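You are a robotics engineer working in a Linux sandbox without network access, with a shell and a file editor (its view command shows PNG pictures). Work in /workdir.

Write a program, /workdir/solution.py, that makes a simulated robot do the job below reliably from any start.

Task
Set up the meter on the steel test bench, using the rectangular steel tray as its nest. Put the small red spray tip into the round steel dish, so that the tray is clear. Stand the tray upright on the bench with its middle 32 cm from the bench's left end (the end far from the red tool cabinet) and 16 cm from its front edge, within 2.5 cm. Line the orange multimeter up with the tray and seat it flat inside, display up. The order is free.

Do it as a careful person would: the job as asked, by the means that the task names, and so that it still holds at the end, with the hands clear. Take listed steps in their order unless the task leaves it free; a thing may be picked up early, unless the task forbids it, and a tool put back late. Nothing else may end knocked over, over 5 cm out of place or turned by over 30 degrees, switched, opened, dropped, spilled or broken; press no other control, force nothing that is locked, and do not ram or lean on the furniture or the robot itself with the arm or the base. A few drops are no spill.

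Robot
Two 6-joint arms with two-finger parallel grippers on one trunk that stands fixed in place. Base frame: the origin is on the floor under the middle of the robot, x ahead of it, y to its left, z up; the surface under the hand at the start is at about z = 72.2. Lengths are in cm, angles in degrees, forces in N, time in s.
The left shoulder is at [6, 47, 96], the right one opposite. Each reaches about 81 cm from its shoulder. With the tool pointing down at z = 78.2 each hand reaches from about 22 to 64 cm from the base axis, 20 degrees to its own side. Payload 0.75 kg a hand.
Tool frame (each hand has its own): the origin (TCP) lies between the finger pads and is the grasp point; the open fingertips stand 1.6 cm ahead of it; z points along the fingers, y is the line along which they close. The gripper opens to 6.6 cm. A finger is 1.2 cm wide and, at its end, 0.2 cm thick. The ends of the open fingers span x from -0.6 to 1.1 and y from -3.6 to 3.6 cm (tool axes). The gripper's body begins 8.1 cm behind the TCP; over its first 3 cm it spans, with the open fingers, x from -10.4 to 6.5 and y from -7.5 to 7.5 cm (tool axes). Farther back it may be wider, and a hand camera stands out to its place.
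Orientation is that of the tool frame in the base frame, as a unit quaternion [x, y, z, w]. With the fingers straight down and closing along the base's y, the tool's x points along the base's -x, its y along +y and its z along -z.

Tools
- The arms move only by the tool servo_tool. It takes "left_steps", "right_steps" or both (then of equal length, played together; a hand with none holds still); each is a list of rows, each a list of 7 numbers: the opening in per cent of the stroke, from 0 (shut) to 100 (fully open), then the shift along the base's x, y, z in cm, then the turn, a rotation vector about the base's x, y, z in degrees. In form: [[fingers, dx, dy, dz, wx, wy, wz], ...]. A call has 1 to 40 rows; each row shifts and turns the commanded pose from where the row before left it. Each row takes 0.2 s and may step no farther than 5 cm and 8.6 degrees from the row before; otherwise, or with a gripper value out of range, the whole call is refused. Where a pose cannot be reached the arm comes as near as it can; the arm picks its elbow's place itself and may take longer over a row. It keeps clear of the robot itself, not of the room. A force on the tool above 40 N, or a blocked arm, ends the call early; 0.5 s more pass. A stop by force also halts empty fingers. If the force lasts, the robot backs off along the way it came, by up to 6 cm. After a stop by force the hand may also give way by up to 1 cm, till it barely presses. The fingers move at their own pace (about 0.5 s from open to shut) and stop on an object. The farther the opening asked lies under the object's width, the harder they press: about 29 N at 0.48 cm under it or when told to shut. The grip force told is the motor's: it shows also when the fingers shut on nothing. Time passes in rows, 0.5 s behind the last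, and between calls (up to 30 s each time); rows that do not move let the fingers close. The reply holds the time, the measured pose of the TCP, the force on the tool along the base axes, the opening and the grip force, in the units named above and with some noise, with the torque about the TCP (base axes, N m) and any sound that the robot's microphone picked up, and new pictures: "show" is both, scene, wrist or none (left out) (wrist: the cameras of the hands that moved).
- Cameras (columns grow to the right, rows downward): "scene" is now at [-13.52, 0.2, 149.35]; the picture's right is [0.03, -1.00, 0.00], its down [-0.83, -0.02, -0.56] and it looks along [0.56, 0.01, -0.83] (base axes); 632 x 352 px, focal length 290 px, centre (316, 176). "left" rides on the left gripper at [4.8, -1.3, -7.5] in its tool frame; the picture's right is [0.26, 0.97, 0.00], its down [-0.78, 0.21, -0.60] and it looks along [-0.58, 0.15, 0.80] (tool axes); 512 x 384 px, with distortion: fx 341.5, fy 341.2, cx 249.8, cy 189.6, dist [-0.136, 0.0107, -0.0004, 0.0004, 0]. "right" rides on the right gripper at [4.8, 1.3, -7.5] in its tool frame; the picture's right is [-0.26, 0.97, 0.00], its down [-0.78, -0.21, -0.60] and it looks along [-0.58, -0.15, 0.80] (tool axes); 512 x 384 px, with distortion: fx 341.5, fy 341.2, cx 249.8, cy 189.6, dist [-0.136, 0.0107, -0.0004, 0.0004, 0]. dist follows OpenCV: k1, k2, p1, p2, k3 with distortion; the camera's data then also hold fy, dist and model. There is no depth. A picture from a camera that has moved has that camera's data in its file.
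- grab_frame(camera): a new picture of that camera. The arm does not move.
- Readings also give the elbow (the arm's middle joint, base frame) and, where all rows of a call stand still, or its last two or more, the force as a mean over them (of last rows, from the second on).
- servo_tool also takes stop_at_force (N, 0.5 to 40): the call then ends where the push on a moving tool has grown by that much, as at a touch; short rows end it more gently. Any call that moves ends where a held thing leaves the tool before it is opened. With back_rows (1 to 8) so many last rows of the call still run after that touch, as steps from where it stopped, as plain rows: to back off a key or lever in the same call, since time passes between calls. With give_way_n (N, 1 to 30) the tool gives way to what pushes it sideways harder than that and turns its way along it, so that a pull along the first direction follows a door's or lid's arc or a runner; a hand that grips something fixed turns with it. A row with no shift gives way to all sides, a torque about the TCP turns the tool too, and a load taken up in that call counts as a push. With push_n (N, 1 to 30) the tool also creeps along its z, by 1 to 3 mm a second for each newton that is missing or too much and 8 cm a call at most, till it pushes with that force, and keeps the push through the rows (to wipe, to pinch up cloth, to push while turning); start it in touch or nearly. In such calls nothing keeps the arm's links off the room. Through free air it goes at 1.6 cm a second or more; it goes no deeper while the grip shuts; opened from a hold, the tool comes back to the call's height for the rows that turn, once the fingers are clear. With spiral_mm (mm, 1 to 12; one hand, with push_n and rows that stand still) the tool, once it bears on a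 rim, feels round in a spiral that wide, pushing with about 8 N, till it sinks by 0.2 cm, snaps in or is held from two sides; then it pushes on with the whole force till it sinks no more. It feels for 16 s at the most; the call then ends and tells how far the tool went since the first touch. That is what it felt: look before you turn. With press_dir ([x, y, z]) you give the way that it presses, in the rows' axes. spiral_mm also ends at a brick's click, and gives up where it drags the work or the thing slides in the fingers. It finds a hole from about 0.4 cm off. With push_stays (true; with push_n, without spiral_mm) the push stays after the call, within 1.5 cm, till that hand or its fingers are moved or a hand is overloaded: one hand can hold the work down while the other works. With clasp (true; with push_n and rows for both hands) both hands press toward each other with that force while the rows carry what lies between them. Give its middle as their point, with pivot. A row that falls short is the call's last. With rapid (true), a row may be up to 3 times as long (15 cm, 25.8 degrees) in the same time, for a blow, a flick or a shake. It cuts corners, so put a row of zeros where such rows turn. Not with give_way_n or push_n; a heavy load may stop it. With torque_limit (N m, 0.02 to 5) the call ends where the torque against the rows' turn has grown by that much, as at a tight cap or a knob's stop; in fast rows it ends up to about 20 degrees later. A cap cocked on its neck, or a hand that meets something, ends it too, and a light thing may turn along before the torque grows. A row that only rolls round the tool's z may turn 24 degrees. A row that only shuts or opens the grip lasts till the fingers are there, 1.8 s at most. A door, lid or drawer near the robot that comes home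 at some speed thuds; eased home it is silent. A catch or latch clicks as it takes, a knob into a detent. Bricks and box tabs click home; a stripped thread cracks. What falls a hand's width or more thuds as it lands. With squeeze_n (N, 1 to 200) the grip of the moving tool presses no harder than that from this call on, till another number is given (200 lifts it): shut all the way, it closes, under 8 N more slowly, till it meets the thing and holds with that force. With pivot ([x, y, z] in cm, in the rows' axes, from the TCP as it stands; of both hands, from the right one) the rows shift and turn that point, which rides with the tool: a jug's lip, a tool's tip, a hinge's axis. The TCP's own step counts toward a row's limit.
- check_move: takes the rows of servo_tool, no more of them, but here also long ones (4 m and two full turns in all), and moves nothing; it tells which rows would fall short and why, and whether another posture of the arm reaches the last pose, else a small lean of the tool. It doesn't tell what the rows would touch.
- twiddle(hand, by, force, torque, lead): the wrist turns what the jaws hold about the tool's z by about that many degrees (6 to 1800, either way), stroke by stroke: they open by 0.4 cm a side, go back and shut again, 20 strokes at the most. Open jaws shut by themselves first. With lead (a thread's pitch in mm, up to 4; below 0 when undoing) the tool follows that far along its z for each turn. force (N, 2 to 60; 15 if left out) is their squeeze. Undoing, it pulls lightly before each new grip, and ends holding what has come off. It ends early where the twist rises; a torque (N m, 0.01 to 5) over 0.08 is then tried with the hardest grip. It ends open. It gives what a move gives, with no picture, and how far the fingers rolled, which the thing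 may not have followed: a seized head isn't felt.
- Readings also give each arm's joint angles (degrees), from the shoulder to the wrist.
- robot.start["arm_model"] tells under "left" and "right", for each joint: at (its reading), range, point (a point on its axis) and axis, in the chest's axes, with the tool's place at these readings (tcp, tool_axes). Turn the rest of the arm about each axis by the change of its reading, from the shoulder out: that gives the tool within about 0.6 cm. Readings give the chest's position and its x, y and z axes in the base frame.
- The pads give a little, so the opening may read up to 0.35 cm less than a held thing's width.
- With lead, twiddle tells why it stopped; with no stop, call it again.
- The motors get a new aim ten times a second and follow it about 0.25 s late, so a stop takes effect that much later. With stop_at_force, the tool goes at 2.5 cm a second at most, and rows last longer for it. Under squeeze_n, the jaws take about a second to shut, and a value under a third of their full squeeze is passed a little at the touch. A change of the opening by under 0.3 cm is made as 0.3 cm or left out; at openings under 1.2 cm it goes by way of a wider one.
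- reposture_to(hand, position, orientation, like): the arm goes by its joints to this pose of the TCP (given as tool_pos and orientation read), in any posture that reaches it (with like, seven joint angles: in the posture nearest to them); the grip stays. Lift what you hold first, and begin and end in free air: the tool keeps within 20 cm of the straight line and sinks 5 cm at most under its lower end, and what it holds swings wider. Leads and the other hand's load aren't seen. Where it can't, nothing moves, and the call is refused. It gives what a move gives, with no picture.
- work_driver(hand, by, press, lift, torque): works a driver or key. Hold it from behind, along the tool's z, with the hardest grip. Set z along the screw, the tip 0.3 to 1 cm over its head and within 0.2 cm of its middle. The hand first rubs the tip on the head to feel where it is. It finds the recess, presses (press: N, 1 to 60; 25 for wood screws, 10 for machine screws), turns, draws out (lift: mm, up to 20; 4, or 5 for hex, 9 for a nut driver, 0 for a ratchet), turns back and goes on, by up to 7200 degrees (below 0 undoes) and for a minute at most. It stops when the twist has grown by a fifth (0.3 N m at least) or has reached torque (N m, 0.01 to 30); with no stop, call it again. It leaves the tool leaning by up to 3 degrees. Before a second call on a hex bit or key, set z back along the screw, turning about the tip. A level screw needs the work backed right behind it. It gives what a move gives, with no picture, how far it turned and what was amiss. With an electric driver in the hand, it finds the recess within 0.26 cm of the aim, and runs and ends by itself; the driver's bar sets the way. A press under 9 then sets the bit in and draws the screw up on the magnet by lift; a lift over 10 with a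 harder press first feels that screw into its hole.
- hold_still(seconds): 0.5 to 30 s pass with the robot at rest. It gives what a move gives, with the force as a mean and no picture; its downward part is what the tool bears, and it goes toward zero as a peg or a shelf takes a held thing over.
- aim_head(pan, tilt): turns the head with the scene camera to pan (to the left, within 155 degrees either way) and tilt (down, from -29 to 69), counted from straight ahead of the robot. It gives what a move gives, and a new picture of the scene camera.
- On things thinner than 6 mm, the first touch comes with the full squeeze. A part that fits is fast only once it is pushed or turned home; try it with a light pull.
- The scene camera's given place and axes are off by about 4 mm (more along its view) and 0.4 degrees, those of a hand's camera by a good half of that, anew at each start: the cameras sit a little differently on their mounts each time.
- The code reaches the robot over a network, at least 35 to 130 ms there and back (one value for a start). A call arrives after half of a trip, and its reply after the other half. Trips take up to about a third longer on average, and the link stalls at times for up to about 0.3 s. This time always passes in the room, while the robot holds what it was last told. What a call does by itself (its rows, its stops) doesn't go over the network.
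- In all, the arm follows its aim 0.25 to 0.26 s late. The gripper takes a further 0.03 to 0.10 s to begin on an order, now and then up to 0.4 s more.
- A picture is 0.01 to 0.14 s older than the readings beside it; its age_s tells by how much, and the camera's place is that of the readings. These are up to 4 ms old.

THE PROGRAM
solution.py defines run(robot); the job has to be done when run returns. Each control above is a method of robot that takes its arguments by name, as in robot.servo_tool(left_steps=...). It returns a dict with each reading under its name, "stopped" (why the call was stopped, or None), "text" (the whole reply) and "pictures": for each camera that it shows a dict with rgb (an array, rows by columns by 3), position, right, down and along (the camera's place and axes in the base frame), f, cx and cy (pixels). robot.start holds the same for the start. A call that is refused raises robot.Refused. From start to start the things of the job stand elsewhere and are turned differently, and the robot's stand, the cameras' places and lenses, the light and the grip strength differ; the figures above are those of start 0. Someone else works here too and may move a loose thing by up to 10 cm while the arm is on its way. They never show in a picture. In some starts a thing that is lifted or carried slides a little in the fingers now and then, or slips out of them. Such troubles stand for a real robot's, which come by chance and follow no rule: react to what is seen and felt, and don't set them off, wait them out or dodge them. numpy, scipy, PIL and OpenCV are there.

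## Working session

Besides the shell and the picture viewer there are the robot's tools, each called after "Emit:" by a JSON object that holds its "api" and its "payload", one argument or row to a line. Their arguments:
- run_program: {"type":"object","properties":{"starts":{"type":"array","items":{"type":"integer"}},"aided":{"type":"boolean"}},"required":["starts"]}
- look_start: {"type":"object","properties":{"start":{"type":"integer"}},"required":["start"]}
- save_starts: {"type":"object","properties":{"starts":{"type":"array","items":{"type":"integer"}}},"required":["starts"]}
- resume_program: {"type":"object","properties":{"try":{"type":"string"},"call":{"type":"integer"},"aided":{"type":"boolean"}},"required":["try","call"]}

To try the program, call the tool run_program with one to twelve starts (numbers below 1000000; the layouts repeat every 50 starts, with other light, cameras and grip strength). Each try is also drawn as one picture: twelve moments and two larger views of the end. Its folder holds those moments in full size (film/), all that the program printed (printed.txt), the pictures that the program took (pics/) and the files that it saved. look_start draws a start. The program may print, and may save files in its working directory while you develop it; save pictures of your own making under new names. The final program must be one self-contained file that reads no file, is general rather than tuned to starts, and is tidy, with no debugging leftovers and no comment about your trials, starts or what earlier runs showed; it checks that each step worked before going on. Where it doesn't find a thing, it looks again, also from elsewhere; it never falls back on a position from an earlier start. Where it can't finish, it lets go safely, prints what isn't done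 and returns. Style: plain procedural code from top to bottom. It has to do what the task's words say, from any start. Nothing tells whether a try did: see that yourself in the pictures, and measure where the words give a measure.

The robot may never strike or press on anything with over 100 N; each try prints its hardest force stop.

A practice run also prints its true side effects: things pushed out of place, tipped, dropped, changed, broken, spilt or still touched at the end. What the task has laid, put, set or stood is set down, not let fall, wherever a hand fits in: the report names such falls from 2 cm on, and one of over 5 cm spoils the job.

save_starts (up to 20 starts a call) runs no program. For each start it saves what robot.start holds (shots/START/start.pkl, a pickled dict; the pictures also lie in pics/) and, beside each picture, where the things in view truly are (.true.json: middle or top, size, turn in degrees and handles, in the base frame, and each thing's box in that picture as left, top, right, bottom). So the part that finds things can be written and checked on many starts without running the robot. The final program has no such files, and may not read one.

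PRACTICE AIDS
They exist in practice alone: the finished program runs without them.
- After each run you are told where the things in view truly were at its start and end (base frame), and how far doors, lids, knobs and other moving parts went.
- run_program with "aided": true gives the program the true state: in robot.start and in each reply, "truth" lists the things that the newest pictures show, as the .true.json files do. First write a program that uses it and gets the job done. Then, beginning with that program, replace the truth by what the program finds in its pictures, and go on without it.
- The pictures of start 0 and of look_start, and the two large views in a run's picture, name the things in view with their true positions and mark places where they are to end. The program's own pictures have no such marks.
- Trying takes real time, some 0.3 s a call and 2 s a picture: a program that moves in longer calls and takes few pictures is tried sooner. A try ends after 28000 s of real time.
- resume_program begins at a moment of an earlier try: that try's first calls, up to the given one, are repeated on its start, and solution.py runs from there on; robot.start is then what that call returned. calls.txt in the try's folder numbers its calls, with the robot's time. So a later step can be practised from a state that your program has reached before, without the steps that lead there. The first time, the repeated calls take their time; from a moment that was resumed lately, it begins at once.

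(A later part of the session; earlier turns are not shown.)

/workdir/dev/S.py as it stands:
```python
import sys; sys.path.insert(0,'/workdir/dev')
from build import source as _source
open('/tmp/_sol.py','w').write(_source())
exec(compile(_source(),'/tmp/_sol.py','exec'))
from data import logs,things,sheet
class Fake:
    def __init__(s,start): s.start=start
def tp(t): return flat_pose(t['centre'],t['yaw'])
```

```bash
cd /workdir && cat src/d_job.py
```

```text
# ---------------------------------------------------------------- looking

PARKED = {"left": (np.array([30.0, 44, 105]), aim(0, 0)), "right": (np.array([28.0, -40, 107]), aim(0, 0))}
HEAD_VIEWS = ((0, 56), (14, 62), (-16, 62), (0, 46))
SQUEEZE, METER_WEIGHT = 11.0, 4.4


def park(job):
    away = {hand: PARKED[hand] for hand in HANDS if norm(job[hand]["p"] - PARKED[hand][0]) > 3}
    for hand in away:
        job[hand]["grip"] = 100.0
    return not away or travel(job, away)


def look_at(job, hands, xy, height):
    for hand in hands:
        job[hand]["grip"] = 100.0
    return travel(job, {hand: plan_view(job, hand, at_height(xy[:2], height))[1] for hand in hands}, "wrist")


def nearer_hand(job, xy):
    return min(HANDS, key=lambda hand: plan_view(job, hand, at_height(xy[:2], 0))[0])


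def on_tray(job):
    """Whether any part of the meter lies over the tray."""
    points = place(outline(METER[0], -METER[1], METER[1], 0, 1.0, 1.5)[0], job["meter"])
    return job["tray"] is not None and beyond(points, job["tray"], TRAY).min() < -1.0


def seated(job):
    meter, tray = job["meter"], job["tray"]
    corners = place(outline(METER[0], -METER[1], METER[1], 0, 1.0, 1.5)[0], meter)
    return beyond(corners, tray, TRAY).max() < 0.5 and corners[:, 2].max() < BENCH_Z + TRAY_FLOOR + 1.6


def tip_in_dish(job):
    return job["tip"] is not None and norm(job["tip"] - job["dish"][:2]) < DISH[0] - 1


def tray_off(job):
    return norm(job["tray"][:2] - job["goal"][:2])


def still_there(job, hands, name, planned, enough=any):
    """Whether these hands' newest pictures show a thing where it was when the step was planned."""
    return enough([observe(job, hand, name) for hand in hands]) and norm(job[name][:2] - planned[:2]) < 2


def scene_shows_meter(job):
    """Whether the newest scene picture shows the meter where it is thought to lie."""
    fit = fit_meter(scene_picture(job), job["meter"], FLAT * [2, 2, 1, 8, 1, 1])
    print("   scene_shows_meter", fit["pose"] - job["meter"], fit["view"], fit["found"])  # DEV
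    return fit["view"] > 0.3 and fit["found"] > 0.75 and norm(fit["pose"][:2] - job["meter"][:2]) < 1.5


def see_tip(job, hand):
    """Notes where a hand's newest picture shows the tip. False if it shows none."""
    tip = find_tip(without(hand_picture(job, hand), job["meter"], METER), job["bench"])
    job["tip"] = job["tip"] if tip is None else tip
    return tip is not None


def see_meter(job, hands):
    """Notes the meter's pose, with its height and tilt, from these hands' newest pictures. False if they do not show it."""
    pics = [hand_picture(job, hand) for hand in hands]
    fits = [fit_meter(pic, job["meter"], np.array([1, 1, 1, 4, 6, 8.0])) for pic in pics]
    for fit in fits: print("   see_meter", fit["pose"], fit["view"], fit["found"], np.sqrt(np.diag(fit["doubt"])))  # DEV
    fits = [fit for fit in fits if fit["view"] > 0.2 and fit["found"] > 0.65]
    if fits:
        weights = [np.linalg.inv(fit["doubt"] + np.diag(np.square([0.15, 0.15, 0.15, 0.7, 0.7, 0.7]))) for fit in fits]
        job["meter"] = np.linalg.solve(sum(weights), sum(weight @ fit["pose"] for weight, fit in zip(weights, fits)))
    return bool(fits)


def read_scene(job):
    """Notes all that the newest scene picture shows, and gives the names of what it does not."""
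    pic = scene_picture(job)
    bench = job["bench"] = job["bench"] or find_bench(pic)
    if bench is None:
        return ["bench"]
    goal = np.array([bench["back"] - BENCH_DEPTH + FROM_FRONT, bench["left"] - FROM_LEFT]) @ axes_of(bench["turn"])
    job["goal"] = flat_pose(goal, bench["turn"] + 90)
    meter = find_meter(pic, bench)
    if meter is None:
        return ["meter"]
    note(job, "meter", meter)
    pic = without(pic, meter, METER)
    seen = {"dish": find_dish(pic, bench), "tip": find_tip(pic, bench)}
    job.update({name: pose for name, pose in seen.items() if pose is not None})
    job["likely tray"], sure = find_tray(pic if seen["dish"] is None else without(pic, seen["dish"], DISH), bench)
    seen["tray"] = job["likely tray"] if sure else None
    if sure:
        note(job, "tray", seen["tray"])
    for name, size in (("meter", METER), ("tray", TRAY), ("dish", DISH)):
        pic = pic if job[name] is None else without(pic, job[name], size, 1.2)
    if job["tip"] is not None:
        pic = without(pic, flat_pose(job["tip"]), np.array([1.5, 1.5, 3]), 1)
    job["clutter"] = clutter_heights(pic)
    return [name for name in seen if seen[name] is None]


def survey(job):
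    """Finds all things anew with the hands out of the way. Gives the names of those that could not be found."""
    park(job)
    missing = None
    for pan, tilt in HEAD_VIEWS:
        take(job, job["robot"].aim_head(pan=pan, tilt=tilt))
        unseen = read_scene(job)
        missing = unseen if missing in (None, ["bench"], ["meter"]) else [name for name in missing if name in unseen]
        if missing in (["bench"], ["meter"]) or "dish" in missing:
            continue
        if tip_in_dish(job) and "tip" in missing:
            missing.remove("tip")
        if on_tray(job) or "tray" in missing:
            missing = [name for name in missing if name != "tray"] + ([] if inspect_tray(job) else ["tray"])
        if missing == ["tip"] and search_tip(job):
            missing = []
        if not missing:
            break
        park(job)
    return missing


def inspect_tray(job):
    """Looks closely for the tray wherever it may stand, and at how the meter lies in it."""
    for guess in (job["tray"], job["likely tray"], job["meter"]):
        if guess is not None:
            note(job, "tray", raised(guess, 0))
            look_at(job, ["left"], guess, 3)
            if observe(job, "left", "tray"):
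                return not on_tray(job) or see_meter(job, ["left"])
    job["tray"] = None
    return False


def search_tip(job):
    """Looks for the tip with the hands' cameras: where it was last, and round the dish, the tray and the meter."""
    for xy in (job["tip"], job["dish"], job["tray"], job["meter"]):
        if xy is not None:
            hand = nearer_hand(job, xy)
            look_at(job, [hand], xy, 0)
            if see_tip(job, hand):
                return True
            park(job)
    return False


# ---------------------------------------------------------------- one hand: the tray and the tip

def withdraw(job, hand, width, show="none"):
    """Opens a hand and draws it back along its fingers."""
    arm = job[hand]
    set_grip(job, hand, width)
    return move(job, {hand: [(arm["p"] - 6 * arm["R"][:, 2], arm["R"])]}, step=2, show=show)


def move_tray(job, target):
    """Carries the tray to a pose by one of its walls, just clear of the bench."""
    grip = plan_tray(job, aligned(job["tray"], target))
    if grip is None:
        return False
    hand, grip = grip
    planned = job["tray"].copy()
    if not (look_at(job, [hand], planned, 2) and still_there(job, [hand], "tray", planned)
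            and travel(job, {hand: wall_pose(job["tray"], *grip, 4)}, "wrist") and still_there(job, [hand], "tray", planned)):
        return False
    start, end = job["tray"], aligned(job["tray"], target)
    job[hand]["grip"] = 100 * 4 / OPENING
    done = (move(job, {hand: [wall_pose(start, *grip, 3), wall_pose(start, *grip)]}, step=0.8)
            and set_grip(job, hand, 0)
            and move(job, {hand: [wall_pose(raised(pose, SLIDE), *grip) for pose in (start, end)]}, step=1.2)
            and move(job, {hand: [wall_pose(end, *grip)]}, step=0.4))
    print("   tray width", job[hand]["width"])  # DEV
    withdraw(job, hand, 3.5)
    return done


def tip_spot(job):
    inside = beyond(job["tip"], job["tray"], TRAY) < 0
    return at_height(job["tip"], TRAY_FLOOR if inside else 0)


def pick_tip(job):
    """Pinches the tip by its disc and lifts it. Gives the hand that holds it and its pinch, or None."""
    plan = plan_tip(job, tip_spot(job))
    if plan is None:
        return None
    hand, width, (planned, toward, lean) = plan
    if not look_at(job, [hand], planned, 1):
        return None
    observe(job, hand, "tray")
    job[hand]["grip"] = 100 * width / OPENING
    for back in (6, 3):
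        if not see_tip(job, hand) or norm(job["tip"] - planned[:2]) > 2:
            return None
        pose = pinch_pose(tip_spot(job), toward, lean, back)
        if not (travel(job, {hand: pose}, "wrist") if back > 4 else move(job, {hand: [pose]}, step=1.5, show="wrist")):
            return None
    if (see_tip(job, hand) and norm(job["tip"] - planned[:2]) < 2
            and move(job, {hand: [pinch_pose(tip_spot(job), toward, lean, back) for back in (2, 0)]}, step=0.8)
            and set_grip(job, hand, 0) and holds_tip(job, hand)
            and move(job, {hand: [pinch_pose(at_height(job["tip"], 4.6), toward, lean)]}, step=1.2)
            and holds_tip(job, hand)):
        return hand, (tip_spot(job), toward, lean)
    withdraw(job, hand, 4)
    return None


def holds_tip(job, hand):
    print("   tip width", job[hand]["width"])  # DEV
    return 0.6 < job[hand]["width"] < 3.4


def see_dish(job):
    """Notes where the newest scene picture shows the dish, unless the arm hides it."""
    dish = find_dish(without(scene_picture(job), job["meter"], METER), job["bench"])
    if dish is not None and norm(dish[:2] - job["dish"][:2]) < 12:
        job["dish"] = dish


def move_tip(job):
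    """Takes the tip to the dish, just above the rims, and sets it down there; failing that, puts it back."""
    held = pick_tip(job)
    if held is None:
        return False
    hand, pinch = held
    for short, height in ((11, 4.5), (10.5, 5.2), (0, 5.2), (0, 5.2)):
        spot, toward, lean = plan_drop(job, hand, pinch[2])[1]
        height = height if beyond(np.linspace(pinch[0], spot, 20), job["meter"], METER).min() > 4 else 7
        above = at_height(spot[:2] - short * unit(spot[:2] - pinch[0][:2]), height)
        done = move(job, {hand: [pinch_pose(above, toward, lean)]}, step=2, show="scene") and holds_tip(job, hand)
        if done:
            see_dish(job)
        if not done or norm(above[:2] - job["dish"][:2]) < 3.2:
            break
    if done:
        move(job, {hand: [pinch_pose(spot, toward, lean)]}, step=0.7)
    elif holds_tip(job, hand):
        move(job, {hand: [pinch_pose(at_height(pinch[0][:2], height), *pinch[1:]), pinch_pose(*pinch)]}, step=1.2)
    job["tip"] = None
    withdraw(job, hand, 4, "wrist")
    return see_tip(job, hand) and tip_in_dish(job)


def push_meter(job, plan):
    """Slides and turns the meter on the bench with the shut fingers of one hand."""
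    hand, tool, planned = plan["hand"], plan["tool"], job["meter"].copy()

    def way():
        return [(point - tool @ SHUT_TIP, tool) for point in push_path(job["meter"], plan["push"][None])[1][:, 0]]

    print("   push", plan["hand"], plan["push"], plan["cost"], plan["end"])  # DEV
    if not (look_at(job, [hand], planned, 3) and still_there(job, [hand], "meter", planned)):
        return False
    if not (travel(job, {hand: (way()[0][0] + 6 * UP, tool)}, "both")
            and (still_there(job, [hand], "meter", planned) or scene_shows_meter(job))):
        return False
    done = set_grip(job, hand, 0) and move(job, {hand: way()[:1]}, step=1.2) and move(job, {hand: way()[1:]}, step=0.8, learn=0)
    back = job[hand]["p"] + 1.2 * heading((plan["end"] if done else planned)[3] + plan["push"][0])
    move(job, {hand: [(back, tool), (back + 6 * UP, tool)]}, step=1.5)
    return done


# ---------------------------------------------------------------- both hands: the meter

def between_fingertips(job):
    """The pose of the line from the left lower fingertip to the right one, and its length."""
    left, right = (job[hand]["p"] + job[hand]["R"] @ FINGERTIP[hand] for hand in HANDS)
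    return np.r_[(left + right) / 2, bearing(right - left), 0, 0], norm(right - left)


def mark_hold(job, hold):
    """Notes how the meter lies between the fingertips. False if that is no safe hold."""
    line, hold["width"] = between_fingertips(job)
    hold["offset"] = (line - job["meter"]) * [1, 1, 1, 1, 0, 0]
    print("   hold", hold["offset"], "width %.2f" % hold["width"], job["meter"], dev_truth(job))  # DEV
    return norm(hold["offset"][:3] - UP * CLASP_HEIGHT) < 1.8 and abs(hold["width"] - 2 * METER[0]) < 1.4


def clasp(job, hold):
    """Brings both lower fingertips against the meter, looking again on the way. False if it is not between them."""
    planned = job["meter"].copy()

    def poses(gap, lift):
        return {hand: clasp_pose(job["meter"], hand, hold[hand], gap, lift) for hand in HANDS}

    def go(gap, lift, **options):
        return move(job, {hand: [pose] for hand, pose in poses(gap, lift).items()}, **options)

    for hand in HANDS:
        job[hand]["touch"] = FINGERTIP[hand]
    if not (look_at(job, HANDS, planned, 3) and still_there(job, HANDS, "meter", planned, all)
            and travel(job, poses(3, 6), "wrist") and still_there(job, HANDS, "meter", planned)
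            and go(1.5, 1.5, step=2, show="wrist") and still_there(job, HANDS, "meter", planned) and go(0.7, 0.2, step=1)):
        return False
    for hand in HANDS:
        job[hand]["push"] = SIDE[hand] * heading(between_fingertips(job)[0][3]) * SQUEEZE / 2
    return go(0, 0, step=0.4, learn=0) and mark_hold(job, hold)


def carry(job, hold, end, look=True):
    """Takes the clasped meter to a pose in short moves, keeping up the squeeze, and looks at how it then hangs.
    False if the hold is lost."""
    start = raised(job["meter"], job["meter"][2] - BENCH_Z)
    count = int(max(norm(end[:3] - start[:3]) / 3.5, abs(end[3] - start[3]) / 12)) + 1
    for k, pose in enumerate(np.linspace(start, end, count + 1)[1:]):
        line, ways = pose + hold["offset"], {}
        for hand in HANDS:
            inward, tool = SIDE[hand] * heading(line[3]), aim(hold[hand], CLASP_LEAN, -90 * SIDE[hand])
            job[hand]["push"] = inward * SQUEEZE + UP * METER_WEIGHT / 2 * (pose[2] > BENCH_Z + TRAY_FLOOR)
            ways[hand] = [(line[:3] - inward * hold["width"] / 2 - tool @ FINGERTIP[hand], tool)]
        moved = move(job, ways, step=0.7, learn=0.5, show="wrist" if look and k == count - 1 else "none")
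        line, width = between_fingertips(job)
        job["meter"][:4] = (pose + wrap(line - hold["offset"] - pose))[:4]
        print("   carry", job["meter"] - pose, "width %.2f" % width, dev_truth(job))  # DEV
        if not moved or abs(width - hold["width"]) > 0.7:
            return False
        hold["width"] = width
    return not look or see_meter(job, HANDS) and mark_hold(job, hold)


def unclasp(job):
    """Eases the squeeze and takes both hands out and up."""
    outward = -heading(between_fingertips(job)[0][3])
    for hand in HANDS:
        job[hand]["push"], job[hand]["bias"] = np.zeros(3), np.zeros(6)
    for out, up, step in ((0.7, 0.3, 0.5), (2.5, 6, 1.8)):
        move(job, {hand: [(job[hand]["p"] + SIDE[hand] * out * outward + up * UP, job[hand]["R"])] for hand in HANDS},
             step=step, learn=0)


def line_up(job, hold, shift):
    """Brings the held meter over the tray, by what the hands' cameras show of both. False if the tray is not there."""
    for _ in range(4):
        if not carry(job, hold, raised(aligned(job["meter"], job["tray"]) + shift, OVER_RIM)):
            return False
        if not (any([observe(job, hand, "tray", 0.06) for hand in HANDS]) and see_meter(job, HANDS) and mark_hold(job, hold)):
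            return False
        miss = job["meter"] - aligned(job["meter"], job["tray"]) - shift
        across, along = axes_of(job["tray"][3]) @ miss[:2]
        print("   line_up %.2f %.2f" % (across, along), miss)  # DEV
        if abs(across) < 0.5 and abs(along) < 0.3 and abs(miss[3]) < 2.5:
            break
    return True


def lower_in(job, hold):
    """Lowers the held meter into the tray. If it catches on the rim, lifts it and tries again toward its low side."""
    shift = np.zeros(6)
    for _ in range(3):
        if not line_up(job, hold, shift):
            return False
        target, hanging = aligned(job["meter"], job["tray"]) + shift, job["meter"][4:].copy()
        if not carry(job, hold, raised(target, 2.4)):
            return False
        tilt = job["meter"][4:] - hanging
        print("   lower_in tilt", tilt)  # DEV
        if norm(tilt) < 4.5 and job["meter"][2] < BENCH_Z + 3.1:
            return carry(job, hold, raised(target, TRAY_FLOOR - 0.1))
        shift[:2] += 0.5 * unit(tilt[::-1] * [1, -1])
        if not carry(job, hold, raised(target, OVER_RIM), look=False):
            return False
    return False


def set_down(job, hold, pose):
    """Carries the held meter on to a free place on the bench and lowers it there."""
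    return carry(job, hold, raised(pose, job["meter"][2] - BENCH_Z), look=False) and carry(job, hold, raised(pose, 0), look=False)


def carry_meter(job, into_tray):
    """Takes the meter between both hands into the tray, or out of it. One that will not go in is put back."""
    end = job["tray"] if into_tray else staging_place(job)
    effort, towards = plan_carry(job, job["meter"][None], end, room(job, meter=None, tip=None))
    hold = {hand: towards[hand][0] for hand in HANDS}
    print("   carry_meter", effort, hold)  # DEV
    if effort[0] > 2:
        return False
    done = clasp(job, hold)
    if done:
        ready, home = turned(job["meter"], end), aligned(job["meter"], staging_place(job))
        if not on_tray(job):
            home = ready
            done = all(carry(job, hold, raised(pose, SLIDE), look=False) for pose in (job["meter"], ready))
        done = done and carry(job, hold, raised(ready, OVER_RIM))
        done = done and (lower_in(job, hold) if into_tray else set_down(job, hold, home))
        if not done and carry(job, hold, raised(job["meter"], job["meter"][2] - BENCH_Z)):
            set_down(job, hold, home)
    unclasp(job)
    return done


# ---------------------------------------------------------------- the job

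def undone(job):
    checks = {"the tip is not in the dish": tip_in_dish(job), "the tray is not in its place": tray_off(job) < 1.8,
              "the meter is not seated in the tray": seated(job)}
    return [text for text, good in checks.items() if not good]


def next_step(job):
    """Does what is next to do, by how things now stand."""
    if on_tray(job):
        return carry_meter(job, into_tray=tip_in_dish(job) and tray_off(job) < 1.8)
    if not tip_in_dish(job) and beyond(job["tip"], job["tray"], TRAY) > 0:
        return move_tip(job)
    effort = seat_effort(job, job["meter"][None])[0]
    if effort > 0.3:
        push, cost = plan_push(job, job["meter"], 2)
        if push is not None and (effort > 1 or cost < staging_cost(job, job["meter"][None])[0]):
            return push_meter(job, push)
    if tray_off(job) > 0.9 or abs(wrap(job["tray"][3] - job["goal"][3], 180)) > 8:
        return move_tray(job, job["goal"])
    if not tip_in_dish(job):
        return move_tip(job)
    return carry_meter(job, into_tray=True)


def dev_truth(job):  # DEV
    return " ".join("%s(%.1f %.1f %.1f %d %d)" % (t["name"].split()[-1][-5:], *t["centre"], t["yaw"], t["tilt"]) for t in job["reply"].get("truth", []) if t["name"] in ("orange multimeter", "steel drip tray", "red spray tip"))  # DEV


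def run(robot):
    import contextlib  # DEV
    with open("dev.txt", "w") as f, contextlib.redirect_stdout(f):  # DEV
        try: work(robot)  # DEV
        finally: pickle.dump(LOG, open("log.pkl", "wb"))  # DEV
    print([l.strip()[:9] for l in open("dev.txt") if l.startswith(("== done", "Stop"))], open("dev.txt").readlines()[-1])  # DEV
def work(robot):  # DEV
    job = new_job(robot)
    for step in range(13):
        missing = survey(job)
        print("== t", job["reply"]["time"], missing, *["%s %s" % (k, None if job[k] is None else job[k].round(1).tolist()) for k in ("goal", "meter", "tray", "dish", "tip")], dev_truth(job))  # DEV
        left = ["the %s was not found" % name for name in missing] or undone(job)
        if missing or not left or step == 12:
            break
        done = next_step(job)
        print("== done", done)  # DEV
    park(job)
    print("Not done: " + "; ".join(left) if left else "Done.")
```

```bash
cd /workdir && cat src/a_see.py
```

```text
"""Sets up the multimeter in the steel tray.

The tray is carried to its place by one wall and the red tip is put into the dish. The meter is wider than a
gripper opens, so both hands clasp it between their lower fingertips, turn it if need be, and seat it.
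Before each step the head camera surveys the bench; the hand cameras then refine what it found.
Poses of things are [x, y, z of the underside, heading of the short axis, tilt about x, tilt about y].
"""
import cv2
import numpy as np
from numpy.linalg import norm
from scipy.spatial.transform import Rotation as Rot
import copy, pickle, time  # DEV
LOG = []  # DEV
np.set_printoptions(precision=2, suppress=True, linewidth=220)  # DEV

BENCH_Z = 72.2
BENCH_DEPTH = 57.5                       # the robot's platform hides the front edge, so it is reckoned from the back
FROM_LEFT, FROM_FRONT = 32.0, 16.0
METER = np.array([4.9, 8.0, 5.6])        # half width, half length, height
PLATE = np.array([3.8, 6.83, 4.65])      # the meter's dark face: half width, half length, height
DISPLAY = np.array([3.05, 2.5, 5.97])    # half width, from, to
TRAY = np.array([6.48, 8.98, 3.5])       # half width, half length, height
DISH = np.array([7.4, 7.4, 4.2])
TRAY_FLOOR, DISH_FLOOR = 0.4, 1.4
PLATFORM = np.array([18.7, 78.0, 84.0])  # the robot's own platform: front, underside, top
GRID = np.stack(np.meshgrid(np.arange(0, 95, 0.5), np.arange(-80, 70, 0.5), indexing="ij"), -1)
UP = np.array([0.0, 0.0, 1.0])
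FLAT = np.array([1, 1, 1e-3, 1, 1e-3, 1e-3])


# ---------------------------------------------------------------- geometry

def unit(v):
    return v / (norm(v, axis=-1, keepdims=True) + 1e-12)


def heading(degrees):
    angle = np.radians(degrees)
    return np.stack([np.cos(angle), np.sin(angle), 0 * angle], -1)


def bearing(v):
    return np.degrees(np.arctan2(v[..., 1], v[..., 0]))


def wrap(degrees, period=360):
    return (degrees + period / 2) % period - period / 2


def spin(vector):
    return cv2.Rodrigues(np.array(vector, float))[0]


def spin_of(matrix):
    return Rot.from_matrix(matrix).as_rotvec()


def axes_of(degrees):
    return np.array([heading(degrees)[:2], heading(degrees + 90)[:2]])


def at_height(xy, height):
    return np.concatenate([xy, np.full(xy.shape[:-1] + (1,), BENCH_Z + height)], -1)


def flat_pose(xy, turn=0.0):
    return np.array([xy[0], xy[1], BENCH_Z, turn, 0, 0], float)


def place(points, pose, pivot=None):
    """Model points at one pose or many; the tilt turns about pivot."""
    many = pose.reshape(-1, 6)
    zero = np.zeros(len(many))
    turn = Rot.from_rotvec(np.c_[zero, zero, many[:, 3]], degrees=True).as_matrix()
    tilt = Rot.from_rotvec(np.c_[many[:, 4:6], zero], degrees=True).as_matrix()
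    about = many[:, None, :3] if pivot is None else pivot
    out = (points @ turn.transpose(0, 2, 1) + many[:, None, :3] - about) @ tilt.transpose(0, 2, 1) + about
    return out.reshape(pose.shape[:-1] + points.shape)


def outline(half_x, y0, y1, z, spacing, radius=0.01):
    """Points along a rectangle with rounded corners, and their outward normals."""
    corners = np.array([[-half_x, y0, z], [half_x, y0, z], [half_x, y1, z], [-half_x, y1, z]])
    points = np.vstack([np.linspace(a, b, max(2, int(norm(b - a) / spacing)) + 2)[1:-1]
                        for a, b in zip(corners, np.roll(corners, -1, 0))])
    core = np.clip(points, corners[0] + [radius, radius, 0], corners[2] - [radius, radius, 0])
    normals = unit(points - core)
    return core + radius * normals, normals


def beyond(xy, pose, size):
    """How far points lie outside a thing's footprint; below zero inside it."""
    over = np.abs((xy[..., :2] - pose[:2]) @ axes_of(pose[3]).T) - size[:2] + 1.5
    return norm(np.maximum(over, 0), axis=-1) + np.minimum(over.max(-1), 0) - 1.5


def disc(radius):
    return cv2.getStructuringElement(cv2.MORPH_ELLIPSE, (int(4 * radius) + 1,) * 2)


# ---------------------------------------------------------------- pictures

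def project(pic, points):
    q = (points - pic["position"]) @ np.array([pic["right"], pic["down"], pic["along"]]).T
    depth = np.maximum(q[..., 2], 0.5)
    x, y = q[..., 0] / depth, q[..., 1] / depth
    if "dist" in pic:
        k1, k2, p1, p2 = pic["dist"][:4]
        r = np.minimum(x * x + y * y, 2.0)
        s = 1 + k1 * r + k2 * r * r
        x, y = x * s + 2 * p1 * x * y + p2 * (r + 2 * x * x), y * s + p1 * (r + 2 * y * y) + 2 * p2 * x * y
    return np.stack([pic["cx"] + pic["f"] * x, pic["cy"] + pic.get("fy", pic["f"]) * y], -1)


def sample(image, pixels):
    """Bilinear values of an image at any array of pixels."""
    flat = pixels.reshape(-1, 2).astype(np.float32)
    n = len(flat)
    flat = np.vstack([flat, np.zeros((-n % 512, 2), np.float32)]).reshape(-1, 512, 2)
    out = cv2.remap(image, flat, None, cv2.INTER_LINEAR, borderMode=cv2.BORDER_CONSTANT, borderValue=0)
    return out.reshape((-1,) + image.shape[2:])[:n].reshape(pixels.shape[:-1] + image.shape[2:])


def read(pic, layers, points):
    """The values of each layer where a picture shows these points."""
    return np.moveaxis(sample(np.dstack(layers).astype(np.float32), project(pic, points)), -1, 0)


def blur(image, sigma):
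    return cv2.GaussianBlur(image.astype(np.float32), (0, 0), sigma)


def lightness(pic, sigma):
    return blur(np.log(pic["rgb"].mean(2) + 8.0), sigma)


def orangeness(pic):
    r, g, b = blur(pic["rgb"], 0.6).transpose(2, 0, 1)
    hue = (g - b) / np.maximum(r - b, 1)
    vivid = np.clip(((r - b) / (r + g + b + 25) - 0.17) / 0.12, 0, 1)
    return vivid * np.clip((hue - 0.2) / 0.15, 0, 1) * np.clip((0.95 - hue) / 0.15, 0, 1)


def redness(pic):
    r, g, b = blur(pic["rgb"], 0.6).transpose(2, 0, 1)
    hue = (g - b) / np.maximum(r - b, 1)
    return np.clip(((r - g) / (r + g + 20) - 0.14) / 0.12, 0, 1) * np.clip((0.4 - hue) / 0.15, 0, 1)


def against_bench(pic):
    """How much lighter and how much bluer than the bench each pixel of a scene picture is."""
    logs = blur(np.log(pic["rgb"] + 8.0), 0.7)
    middle = read(pic, [logs, pic["free"]], at_height(GRID[66:120, 110:210], 0))
    logs -= np.median(middle[:3, middle[3] > 0.99], axis=1)
    return logs.mean(2), logs[..., 2] - logs[..., 0]


def without(pic, pose, size, margin=0.3):
    """A picture in which a thing no longer counts as free view."""
    ring = outline(size[0] + margin, -size[1] - margin, size[1] + margin, 0, 1.0, 1.5)[0]
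    points = place(np.vstack([ring, ring + UP * min(size[2], PLATE[2])]), pose)
    points = points[(points - pic["position"]) @ pic["along"] > 1]
    free = pic["free"].copy()
    if len(points) > 2:
        cv2.fillConvexPoly(free, cv2.convexHull(project(pic, points).astype(np.int32)), 0)
    return dict(pic, free=free)


# ---------------------------------------------------------------- fitting models

def search(score, guess, spread, rounds=9, count=900):
    """Cross-entropy search for the pose with the best score."""
    rng = np.random.default_rng(0)
    poses = guess + rng.normal(size=(3 * count, 6)) * spread
    for k in range(rounds):
        value = score(poses) - 0.006 * (((poses - guess) / spread) ** 2).sum(1)
        best = poses[np.argsort(-value)[:40]]
        step = (best[rng.integers(0, 40, count)] - best[rng.integers(0, 40, count)]) * 0.5
        step += rng.normal(size=(count, 6)) * spread * 0.1 * 0.7 ** k
        poses = np.vstack([best, best[rng.integers(0, 20, count)] + step])
    return best[0], score(best[:1])[0]


def scan(score, places, turns):
    """The best pose near the best of many places, and its score."""
    poses = np.vstack([np.c_[at_height(places, 0), np.tile([turn, 0, 0], (len(places), 1))] for turn in turns])
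    values = np.concatenate([score(part) for part in np.array_split(poses, len(poses) // 4000 + 1)])
    found = []
    for _ in range(6):
        best = poses[values.argmax()]
        values[norm(poses[:, :2] - best[:2], axis=1) < 3] = -9
        found.append(search(score, best, FLAT * [1.5, 1.5, 1, 8, 1, 1], 6, 200))
    return max(found, key=lambda pair: pair[1])


def fit_edges(pic, points, normals, respond, pose, guess, spread, pivot, reaches):
    """Draws a model's edges onto the picture's. Gives the pose, its covariance, the share of the edges
    in view, and the share of these that were found."""
    tangents = np.cross(UP, normals)
    for reach in reaches:
        at = project(pic, place(points, pose, pivot))
        across = unit(project(pic, place(points + 0.02 * tangents, pose, pivot)) - at)[:, ::-1] * [1, -1]
        across *= np.sign(((project(pic, place(points + 0.02 * normals, pose, pivot)) - at) * across).sum(1))[:, None]
        offsets = np.arange(-reach - 1, reach + 1.01, 0.25)
        pixels = at[:, None] + offsets[:, None] * across[:, None]
        strength = respond(pixels)
        free = sample(pic["free"], pixels).min(1) > 0.99
        peak = (strength * np.exp(-0.5 * (offsets / (1.2 * reach)) ** 2)).argmax(1)
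        top = strength[np.arange(len(peak)), peak]
        near = np.clip(strength - 0.6 * top[:, None], 0, None) * (np.abs(offsets - offsets[peak, None]) < 1.6)
        target = at + ((near * offsets).sum(1) / (near.sum(1) + 1e-9))[:, None] * across
        found = free & (top > 1)
        for _ in range(4):
            trial = project(pic, place(points, pose + np.vstack([np.zeros(6), 0.01 * np.eye(6)]), pivot))
            miss = ((trial - target) * across).sum(-1)
            slope = (miss[1:] - miss[0]).T / 0.01
            weight = found * np.minimum(top / 3, 1) / (1 + (miss[0] / max(0.3 * reach, 0.5)) ** 2) ** 2
            firmness = slope.T @ (slope * weight[:, None])
            pull = slope.T @ (weight * miss[0]) + (pose - guess) / spread ** 2
            pose = pose - np.linalg.solve(firmness + np.diag(1 / spread ** 2), pull)
    return {"pose": pose, "doubt": np.linalg.inv(firmness / 4 + np.diag(0.1 / spread ** 2)), "view": free.mean(),
            "found": (found & (np.abs(miss[0]) < 1.2)).sum() / max(free.sum(), 1)}


def fit_meter(pic, guess, spread, pivot=None):
    """Fits the meter near a guess: first by its colours, then by the edges of its face and display."""
    scale = pic["f"] / norm(guess[:3] - pic["position"])
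    eye = (pic["position"] - guess[:3]) @ spin(UP * np.radians(guess[3]))
    plate, plate_out = outline(PLATE[0], -PLATE[1], PLATE[1], PLATE[2], 0.5)
    plate[(plate_out * (eye - plate)).sum(1) > 0, 2] -= 0.2
    window, window_out = outline(*DISPLAY, PLATE[2] + 0.17, 0.4)
    edges, brighter = np.vstack([plate, window]), np.vstack([plate_out, -window_out])
    ring, out = outline(METER[0] - 0.3, 0.3 - METER[1], METER[1] - 0.3, 3.4, 1.6)
    ring = ring[(out * unit(eye - ring)).sum(1) > -0.35]
    face = np.array([[x, y, PLATE[2]] for x in (-3.1, -1, 1, 3.1) for y in (-6.1, -3.5, -1, 1.7)])
    glass = np.array([[x, y, PLATE[2]] for x in (-2.4, -0.8, 0.8, 2.4) for y in (3.1, 4.2, 5.3)])
    around, out = outline(METER[0] + 1, -METER[1] - 1, METER[1] + 1, 2.2, 2.5)
    around[:, 2] -= 2 * np.clip(out @ unit(eye), 0, 1)
    groups = [ring, face, glass, around, (edges + 0.4 * brighter)[::3], (edges - 0.4 * brighter)[::3]]
    probes, parts = np.vstack(groups), np.cumsum([len(group) for group in groups[:-1]])
    logs = blur(np.log(pic["rgb"] + 10.0), max(0.5, 0.17 * scale))
    layers = np.dstack([blur(orangeness(pic), max(0.5, 0.25 * scale)), logs[..., 1], np.ones_like(pic["free"]), logs[..., 0]])
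    layers *= pic["free"][..., None]

    def score(poses):
        *patches, bright, dark = np.split(sample(layers, project(pic, place(probes, poses, pivot))), parts, 1)
        r, f, g, a = (patch.sum(1).T for patch in patches)
        contrast = np.clip(g[1] / (g[2] + 0.01) - f[1] / (f[2] + 0.01), -1, 1.3) * np.minimum(g[2] / 6, 1) * np.minimum(f[2] / 6, 1)
        seen = bright[..., 2] * dark[..., 2] > 0.99
        steps = (np.clip(2 * (bright - dark)[..., 3], -1, 1) * seen).mean(1) / (0.7 * seen.mean(1) + 0.3)
        return r[0] / (0.7 * r[2] + 0.3 * len(ring)) + 0.5 * contrast + 2 * steps - f[0] / len(face) - g[0] / len(glass) - a[0] / len(around)

    red, green = blur(pic["rgb"][..., 0], 0.6), blur(pic["rgb"][..., 1], 0.6)

    def respond(pixels):
        return np.gradient(np.vstack([sample(red, pixels[:len(plate)]), sample(green, pixels[len(plate):])]), axis=1)

    reach = max(2.0, 0.6 * scale)
    return fit_edges(pic, edges, brighter, respond, search(score, guess, spread)[0], guess, spread, pivot,
                     np.maximum([reach, reach / 2, reach / 4, 0], 1.5))


def fit_vessel(pic, size, guess, spread, pivot=None):
    """Fits the tray or the dish near a guess in a hand's picture, by its thin bright rim and the foot of its far wall."""
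    scale = pic["f"] / norm(guess[:3] - pic["position"])
    light = lightness(pic, 1.0)
    rim, out = outline(size[0], -size[1], size[1], size[2] - 0.03, 0.4, 1.5 if size is TRAY else size[0] - 0.01)
    far = (unit(place(rim, guess) - pic["position"]) * place(out, guess * [0, 0, 0, 1, 0, 0])).sum(1) > 0.25
    foot = (rim - 0.55 * out - (size[2] - 0.7) * UP)[far][::2]
    probes, weights = np.vstack([rim[::2], foot]), np.r_[np.ones(len(rim[::2])), np.full(len(foot), 0.8)]
    edges = np.clip(np.hypot(*np.gradient(light)) / 0.03, 0, 1) + np.clip((light - lightness(pic, 3.0)) / 0.06, 0, 1)
    free = cv2.erode(pic["free"], np.ones((7, 7)))
    layers = np.dstack([blur(edges, 0.12 * scale) * free, free])

    def score(poses):
        value, seen = np.average(sample(layers, project(pic, place(probes, poses, pivot))), 1, weights).T
        return value / (0.7 * seen + 0.3)

    def respond(pixels):
        profile = cv2.blur(sample(light, pixels), (1, 3))
        padded = np.pad(profile, ((0, 0), (10, 10)), "edge")
        before, after = padded[:, :-20], padded[:, 20:]
        return np.maximum(profile - (before + after) / 2, 0) / 0.03 + np.abs(after - before) / 0.2

    fits = [fit_edges(pic, rim, out, respond, pose, guess, spread, pivot, [max(4, 0.3 * scale), 3.5, 3])
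            for pose in (search(score, guess, spread)[0], guess)]
    return max(fits, key=lambda fit: fit["found"] - 0.02 * norm((fit["pose"] - guess) / spread) ** 2)


# ---------------------------------------------------------------- finding things

def find_bench(pic):
    """The bench's turn and how far out its back edge and its left end lie, or None. Beyond them it is paler."""
    light, blue = against_bench(pic)

    def steps(turn, along, across, axis):
        grid = np.stack(np.meshgrid(along, across, indexing="ij"), -1) @ axes_of(turn)
        pale, free = np.moveaxis(read(pic, [light + 2 * blue, pic["free"]], at_height(grid, 0)), axis + 1, 1)
        inside = np.clip((0.6 - np.abs(pale[:-7])) / 0.3, 0, 1) * free[:-7] * free[7:]
        return (np.clip(pale[7:] - pale[5:-2], -0.5, 0.5) * inside).mean(1)

    along, across, turns = np.arange(50, 105, 0.25), np.arange(-10, 70, 0.25), np.arange(-10, 10.1, 0.25)
    backs = np.array([steps(turn, along, across[:160], 0) for turn in turns])
    k, edge = np.unravel_index(backs.argmax(), backs.shape)
    lefts = steps(turns[k], along[edge + 6] - np.arange(2, 26, 0.5), across, 1)
    if min(backs.max(), lefts.max()) < 0.06:
        return None
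    return {"turn": turns[k], "back": along[edge + 6], "left": across[lefts.argmax() + 6]}


def on_bench(bench, xy, margin):
    along, across = np.moveaxis(xy[..., :2] @ axes_of(bench["turn"]).T, -1, 0)
    return (np.abs(bench["back"] - BENCH_DEPTH / 2 - along) < BENCH_DEPTH / 2 - margin) & (across < bench["left"] - margin)


def find_meter(pic, bench):
    """The meter's pose anywhere on the bench, or None."""
    orange, free = read(pic, [orangeness(pic), pic["free"]], at_height(GRID, 3))
    ring = cv2.circle(np.zeros((41, 41), np.float32), (20, 20), 13, 1, 10)
    middle = GRID.reshape(-1, 2)[(cv2.filter2D(orange * free, -1, ring) * on_bench(bench, GRID, 0)).argmax()]
    for spread in (FLAT * [3, 3, 1, 45, 1, 1], np.array([3, 3, 1.5, 45, 10, 10])):
        fits = [fit_meter(pic, flat_pose(middle, turn), spread) for turn in range(0, 360, 60)]
        fit = max(fits, key=lambda fit: fit["found"] * fit["view"] ** 0.5)
        print("   meter", fit["pose"], fit["view"], fit["found"])  # DEV
        if fit["view"] > 0.4 and fit["found"] > 0.8:
            return fit["pose"]
    return None


def find_tray(pic, bench):
    """The tray's likeliest pose in a scene picture and whether that is sure: dark walls round a plain, pale floor."""
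    free = cv2.erode(pic["free"], np.ones((3, 3)))
    dark = np.clip((lightness(pic, 2.5) - lightness(pic, 0.7)) / 0.12, -1, 1)
    pale = np.clip(against_bench(pic)[0] / 0.15, -1, 1)
    layers = np.dstack([dark * free, 0.25 + 0.75 * free, (0.2 * pale - 0.7 * np.abs(dark)) * free])
    rim, out = outline(TRAY[0] - 0.1, 0.1 - TRAY[1], TRAY[1] - 0.1, 2.7, 2.0)
    floor = np.array([[x, y, 2.0] for x in (-3.5, 0, 3.5) for y in (-6, -3, 3, 6)])
    probes = np.vstack([rim, rim - 1.2 * UP, floor])

    def score(poses):
        walls, inside = np.split(sample(layers, project(pic, place(probes, poses))), [2 * len(rim)], 1)
        toward = unit(pic["position"] - poses[:, :3])
        facing = np.abs((place(out, poses * [0, 0, 0, 1, 0, 0]) * toward[:, None]).sum(-1))
        weight = np.tile(np.minimum(facing + 0.1, 0.35), 2)
        return (walls[..., 0] * weight).sum(1) / (walls[..., 1] * weight).sum(1) + inside[..., 2].mean(1)

    places = np.stack(np.meshgrid(np.arange(22, 72, 0.8), np.arange(-25, 50, 0.8)), -1)
    pose, value = scan(score, places[on_bench(bench, places, 4)], np.arange(0, 180, 7.5))
    print("   tray", pose, value)  # DEV
    return pose, value > 0.55


def find_dish(pic, bench):
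    """The dish's pose in a scene picture, or None: a bright round rim and a pale floor, with plain bench round it."""
    layers = np.dstack([against_bench(pic)[0], pic["free"]])
    ring = heading(np.arange(0, 360, 12))
    probes = np.vstack([ring * (DISH[0] + d) + UP * DISH[2] for d in (-0.3, 0.8, 2.6)] + [ring * 3.5 + [1, 0, DISH_FLOOR]])

    def score(poses):
        light, free = sample(layers, project(pic, place(probes, poses))).reshape(-1, 4, len(ring), 2).T
        rim, outside, around, floor = np.moveaxis(light, 1, 0)
        value = np.clip((rim - outside) / 0.1, -1, 1) + np.clip(floor / 0.4, -0.5, 0.5) - np.clip(-around / 0.3 - 1, 0, 1)
        return (value * free.min(1)).sum(0) / np.maximum(free.min(1).sum(0), 22) / 1.5

    places = GRID[44:, 80:]
    pose, value = scan(score, places[on_bench(bench, places, 5)], [0])
    print("   dish", pose[:2], value)  # DEV
    return pose if value > 0.62 else None


def find_tip(pic, bench):
    """Where the red disc of the tip lies, or None: a small round red patch with nothing red or black round it."""
    light = lightness(pic, 0.7)
    black = light < np.median(light[pic["free"] > 0]) - 0.9
    red, black = read(pic, [redness(pic) * pic["free"], black * pic["free"]], at_height(GRID, TRAY_FLOOR + 0.3))
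    ring = np.float32(disc(3.5) - np.pad(disc(2), 3))
    value = cv2.filter2D(red, -1, np.float32(disc(1.5))) / 4 - cv2.filter2D(red + 0.4 * black, -1, ring) / 4
    value *= on_bench(bench, GRID, 0)
    middle = GRID.reshape(-1, 2)[value.argmax()]
    print("   tip", middle, value.max())  # DEV
    if value.max() < 1.0:
        return None
    fine = middle + np.stack(np.meshgrid(*[np.arange(-2.5, 2.51, 0.1)] * 2), -1)
    red = read(pic, [redness(pic), pic["free"]], at_height(fine, TRAY_FLOOR + 0.55))[0]
    hull = cv2.moments(cv2.convexHull(fine[red > 0.5 * red.max()].astype(np.float32)))
    return np.array([hull["m10"], hull["m01"]]) / hull["m00"] if hull["m00"] > 0.5 else None


def clutter_heights(pic):
    """Heights over the grid of the dark and the coloured things, each taken to be about as tall as it is wide."""
    light, blue, free = read(pic, [*against_bench(pic), pic["free"]], at_height(GRID, 1))
    dark = np.uint8((blue > 0.16) & (light < 0.5) & (free > 0.9))
    heights = cv2.morphologyEx(dark | ((blue < -0.16) & (free > 0.9)), cv2.MORPH_OPEN, disc(0.5)) * np.float32(3.6)
    heights[cv2.morphologyEx(dark, cv2.MORPH_OPEN, disc(3.5)) > 0] = 9
    heights[cv2.dilate(cv2.morphologyEx(dark, cv2.MORPH_OPEN, disc(5.5)), disc(3)) > 0] = 30
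    return heights
```

```bash
cd /workdir && ls runs runs/023_start0 dev; cat dev/z2.py; cat dev/rep.sh; cat dev/y8.py
```

```text
dev:
S.py
act.py
act_old.py
ba.pkl
ba.py
ba2.py
build.py
cal.pkl
camerr.py
chk.py
data.py
devhead.py
ex1.py
ex10.py
ex2.py
ex3.py
ex4.py
ex5.py
ex6.py
ex7.py
ex8.py
ex9.py
fitj.py
fitj2.py
fitj3.py
fitk.py
id1.py
id2.pkl
id2.py
id3.py
id4.py
k2.py
k3.py
k4.py
k5.py
k6.py
kin.py
lay.py
lib.py
list.py
mont.py
rep.sh
scenes.py
see.py
see2.py
sub.py
t1.py
t2.py
traycases.pkl
v1.py
v10.py
v11.py
v2.py
v3.py
v4.py
v5.py
v6.py
v7.py
v8.py
v9.py
w1.py
w2.py
w3.py
w4.py
w5.py
w6.py
w7.py
x1.py
x2.py
x3.py
x4.py
x5.py
x6.py
x7.py
x8.py
y1.py
y2.py
y3.py
y4.py
y5.py
y6.py
y7.py
y8.py
y9.py
z1.py
z2.py

runs:
003_start1
004_start1
005_start1
005_start16
006_start10
006_start24
006_start7
007_start25
008_start25
009_start25
010_start25
011_start12
011_start25
011_start3
012_start25
013_start0
013_start2
013_start3
013_start4
014_start1
014_start13
014_start17
014_start19
014_start20
014_start22
014_start26
014_start6
014_start7
014_start9
015_start13
016_start13
017_start13
017_start26
018_start50
018_start51
018_start52
018_start53
018_start54
018_start55
018_start56
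018_start57
018_start58
018_start59
018_start60
018_start61
019_start13
019_start26
020_start0
020_start13
020_start2
020_start22
020_start26
020_start7
023_start0
023_start1
023_start12
023_start17
023_start2
023_start26
023_start3
023_start4
023_start5
023_start6

runs/023_start0:
calls.txt
dev.txt
film
film.png
log.pkl
pics
printed.txt
solution.py
from x1 import *
import glob
for d in sorted(glob.glob('runs/%s'%sys.argv[1])):
    log=pickle.load(open(d+'/log.pkl','rb')); out=[]; n=0
    for k,e in enumerate(log[2:],2):
        J=e['job']; r=e['reply']; on=norm(J['left']['push'])+norm(J['right']['push'])>0
        n=n+1 if on else 0
        if r.get('stopped'): out.append('STOP(%s %s)'%(r['stopped'][15:17],r['stopped'].split('(')[1][:1])+' |'); n=0
        elif on: out.append('%d/%d'%(norm(r['left_force']),norm(r['right_force']))+('(q3 %d %d)'%(np.degrees(J['left']['q'][2]),np.degrees(J['right']['q'][2])) if n==1 or n%6==0 else ''))
    print(d[5:],*out)
#!/bin/bash
# compact report of the steps of runs
for d in "$@"; do echo "=== $d"; grep -E "^==|^   push|plan_t|carry_meter|Stop|Not done" runs/$d/dev.txt | sed -E 's/np.float64//g; s/, 72.2//g; s/, -?0.0, -?0.0//g; s/goal \[[^]]*\]//; s/^   plan_tip.*/   tip/; s/^   plan_tray/   tray/; s/(carry_meter [^{]*).*/\1/; s/(push [a-z]* \[[^]]*\]).*/\1/; s/ dish \[[^]]*\]//; s/ tip\([^)]*\)//' | awk '/^== t/{printf "\n%s", substr($0,6); next}{printf " %s",$0}' | tr -s ' ' | cut -c1-260; echo; done
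from x1 import *
for a in sys.argv[1:]:
    run,i,j=a.split(':'); log=pickle.load(open('runs/%s/log.pkl'%run,'rb')); print(run)
    for k in range(int(i),int(j)+1):
        r=log[k]['reply']; J=log[k]['job']
        print(k,*['%s F%s T%s q%s tip%s'%(h[0],np.round(r[h+'_force']).astype(int),np.round(r[h+'_torque'],1),np.degrees(J[h]['q']).round().astype(int),(J[h]['p']+J[h]['R']@FINGERTIP[h]).round(1)) for h in HANDS],'STOP' if r.get('stopped') else '')
```

View /workdir/start0/pics/000_scene.png

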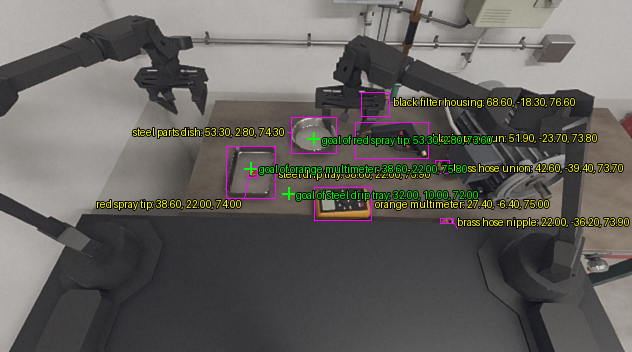

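```bash
cd /workdir && export PYTHONPATH=dev && python3 dev/z2.py '02*' | cut -c1-700; cat dev/x1.py; cat dev/z1.py
```

```text
from S import *
import sys
def restore(e):
    job=copy.deepcopy(e['job']); job['reply']=e['reply']; job['clutter']=np.zeros(GRID.shape[:2],np.float32); return job
def draw(im,pic,pts,col):
    for p in project(pic,pts): cv2.circle(im,(int(p[0]*16),int(p[1]*16)),20,col,-1,cv2.LINE_AA,4)
def meter_pts(): return np.vstack([outline(PLATE[0], -PLATE[1], PLATE[1], PLATE[2], 0.5)[0],outline(*DISPLAY, PLATE[2] + 0.17, 0.4)[0]])
def tray_pts(): return outline(TRAY[0],-TRAY[1],TRAY[1],TRAY[2],0.4,1.5)[0]
if __name__=='__main__':
    log=pickle.load(open('runs/017_start13/log.pkl','rb'))
    ims=[]
    for i in (33,49,64,71):
        job=restore(log[i])
        for hand in HANDS:
            pic=hand_picture(job,hand); im=(pic['rgb']*(0.6+0.4*pic['free'][...,None])).astype(np.uint8).copy()
            g=job['meter'].copy(); g[2]=BENCH_Z+4.3
            if i==71: g[:2]=job['tray'][:2]
            fit=fit_meter(pic,g,np.array([1,1,1,4,6,6.]))
            print(i,hand,g,fit['pose'],fit['view'],fit['found'])
            draw(im,pic,place(meter_pts(),g),(0,255,255)); draw(im,pic,place(meter_pts(),fit['pose']),(255,0,0))
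            draw(im,pic,place(tray_pts(),job['tray']),(0,255,0))
            ims.append(im)
    sheet(ims,'viz/m.png',4,0.95)
from x1 import *
import glob
from scipy.optimize import least_squares
R=[]
for n,d in enumerate(sorted(glob.glob('runs/02[03]_*'))):
    log=pickle.load(open(d+'/log.pkl','rb'))
    for k,e in enumerate(log[2:70],2):
        for h in HANDS:
            arm=e['job'][h]; r=e['reply']; prev=log[k-1]['job'][h]
            if r.get('stopped') or norm(arm['push'])>0 or norm(prev['push'])>0 or arm['width']<6 or norm(arm['p']-prev['p'])<1.2 or (np.abs(arm['slack'][:5])<1).any(): continue
            p,tool,jac,pts=forward(arm,arm['q'])
            R.append((n*2+(h=='left'),jac,arm['slack'],np.r_[r[h+'_force'],r[h+'_torque']],SAG*jac[2]))
print(len(R)); pickle.dump(R,open('/tmp/R.pkl','wb'))
J=np.array([r[1] for r in R]); S=np.array([r[2] for r in R]); W=np.array([r[3] for r in R]); G=np.array([r[4] for r in R])
Jm=J.copy(); Jm[:,:3]/=100
def design(M): # M: n,6,6 maps tau to wrench
    return np.concatenate([M*S[:,None,:],(M*(S*np.abs(G))[:,None,:])[:,:,1:5],(M*G[:,None,:])[:,:,1:5]],-1)
def fit(name,M,rows=slice(0,3)):
    X=design(M)[:,rows].reshape(-1,14); y=W[:,rows].ravel(); c=np.linalg.lstsq(X,y,rcond=None)[0]
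    print(name,'rms %.2f of %.2f'%(np.std(X@c-y),np.std(y)),c)
T=Jm.transpose(0,2,1)
fit('inv',-np.linalg.inv(T))
fit('pos',np.concatenate([-np.linalg.pinv(T[:,:,:3]),np.zeros((len(T),3,6))],1))
for lam in (0.02,0.05,0.1):
  for L in (0.03,0.1,1):
    s=np.array([1,1,1,L,L,L]); A=T*s
    M=-s[:,None]*np.linalg.solve(A.transpose(0,2,1)@A+lam**2*np.eye(6),A.transpose(0,2,1)); fit('dls %.2f %.2f'%(lam,L),M)
fit('rot',np.concatenate([np.zeros((len(T),3,6)),-np.linalg.pinv(T[:,:,3:])],1),slice(3,6))Traceback (most recent call last):
  File "/workdir/dev/z2.py", line 1, in <module>
    from x1 import *
  File "/workdir/dev/x1.py", line 1, in <module>
    from S import *
  File "/workdir/dev/S.py", line 4, in <module>
    exec(compile(_source(),'/tmp/_sol.py','exec'))
    ~~~~^^^^^^^^^^^^^^^^^^^^^^^^^^^^^^^^^^^^^^^^^^
  File "/tmp/_sol.py", line 8, in <module>
    import cv2
ModuleNotFoundError: No module named 'cv2'
```

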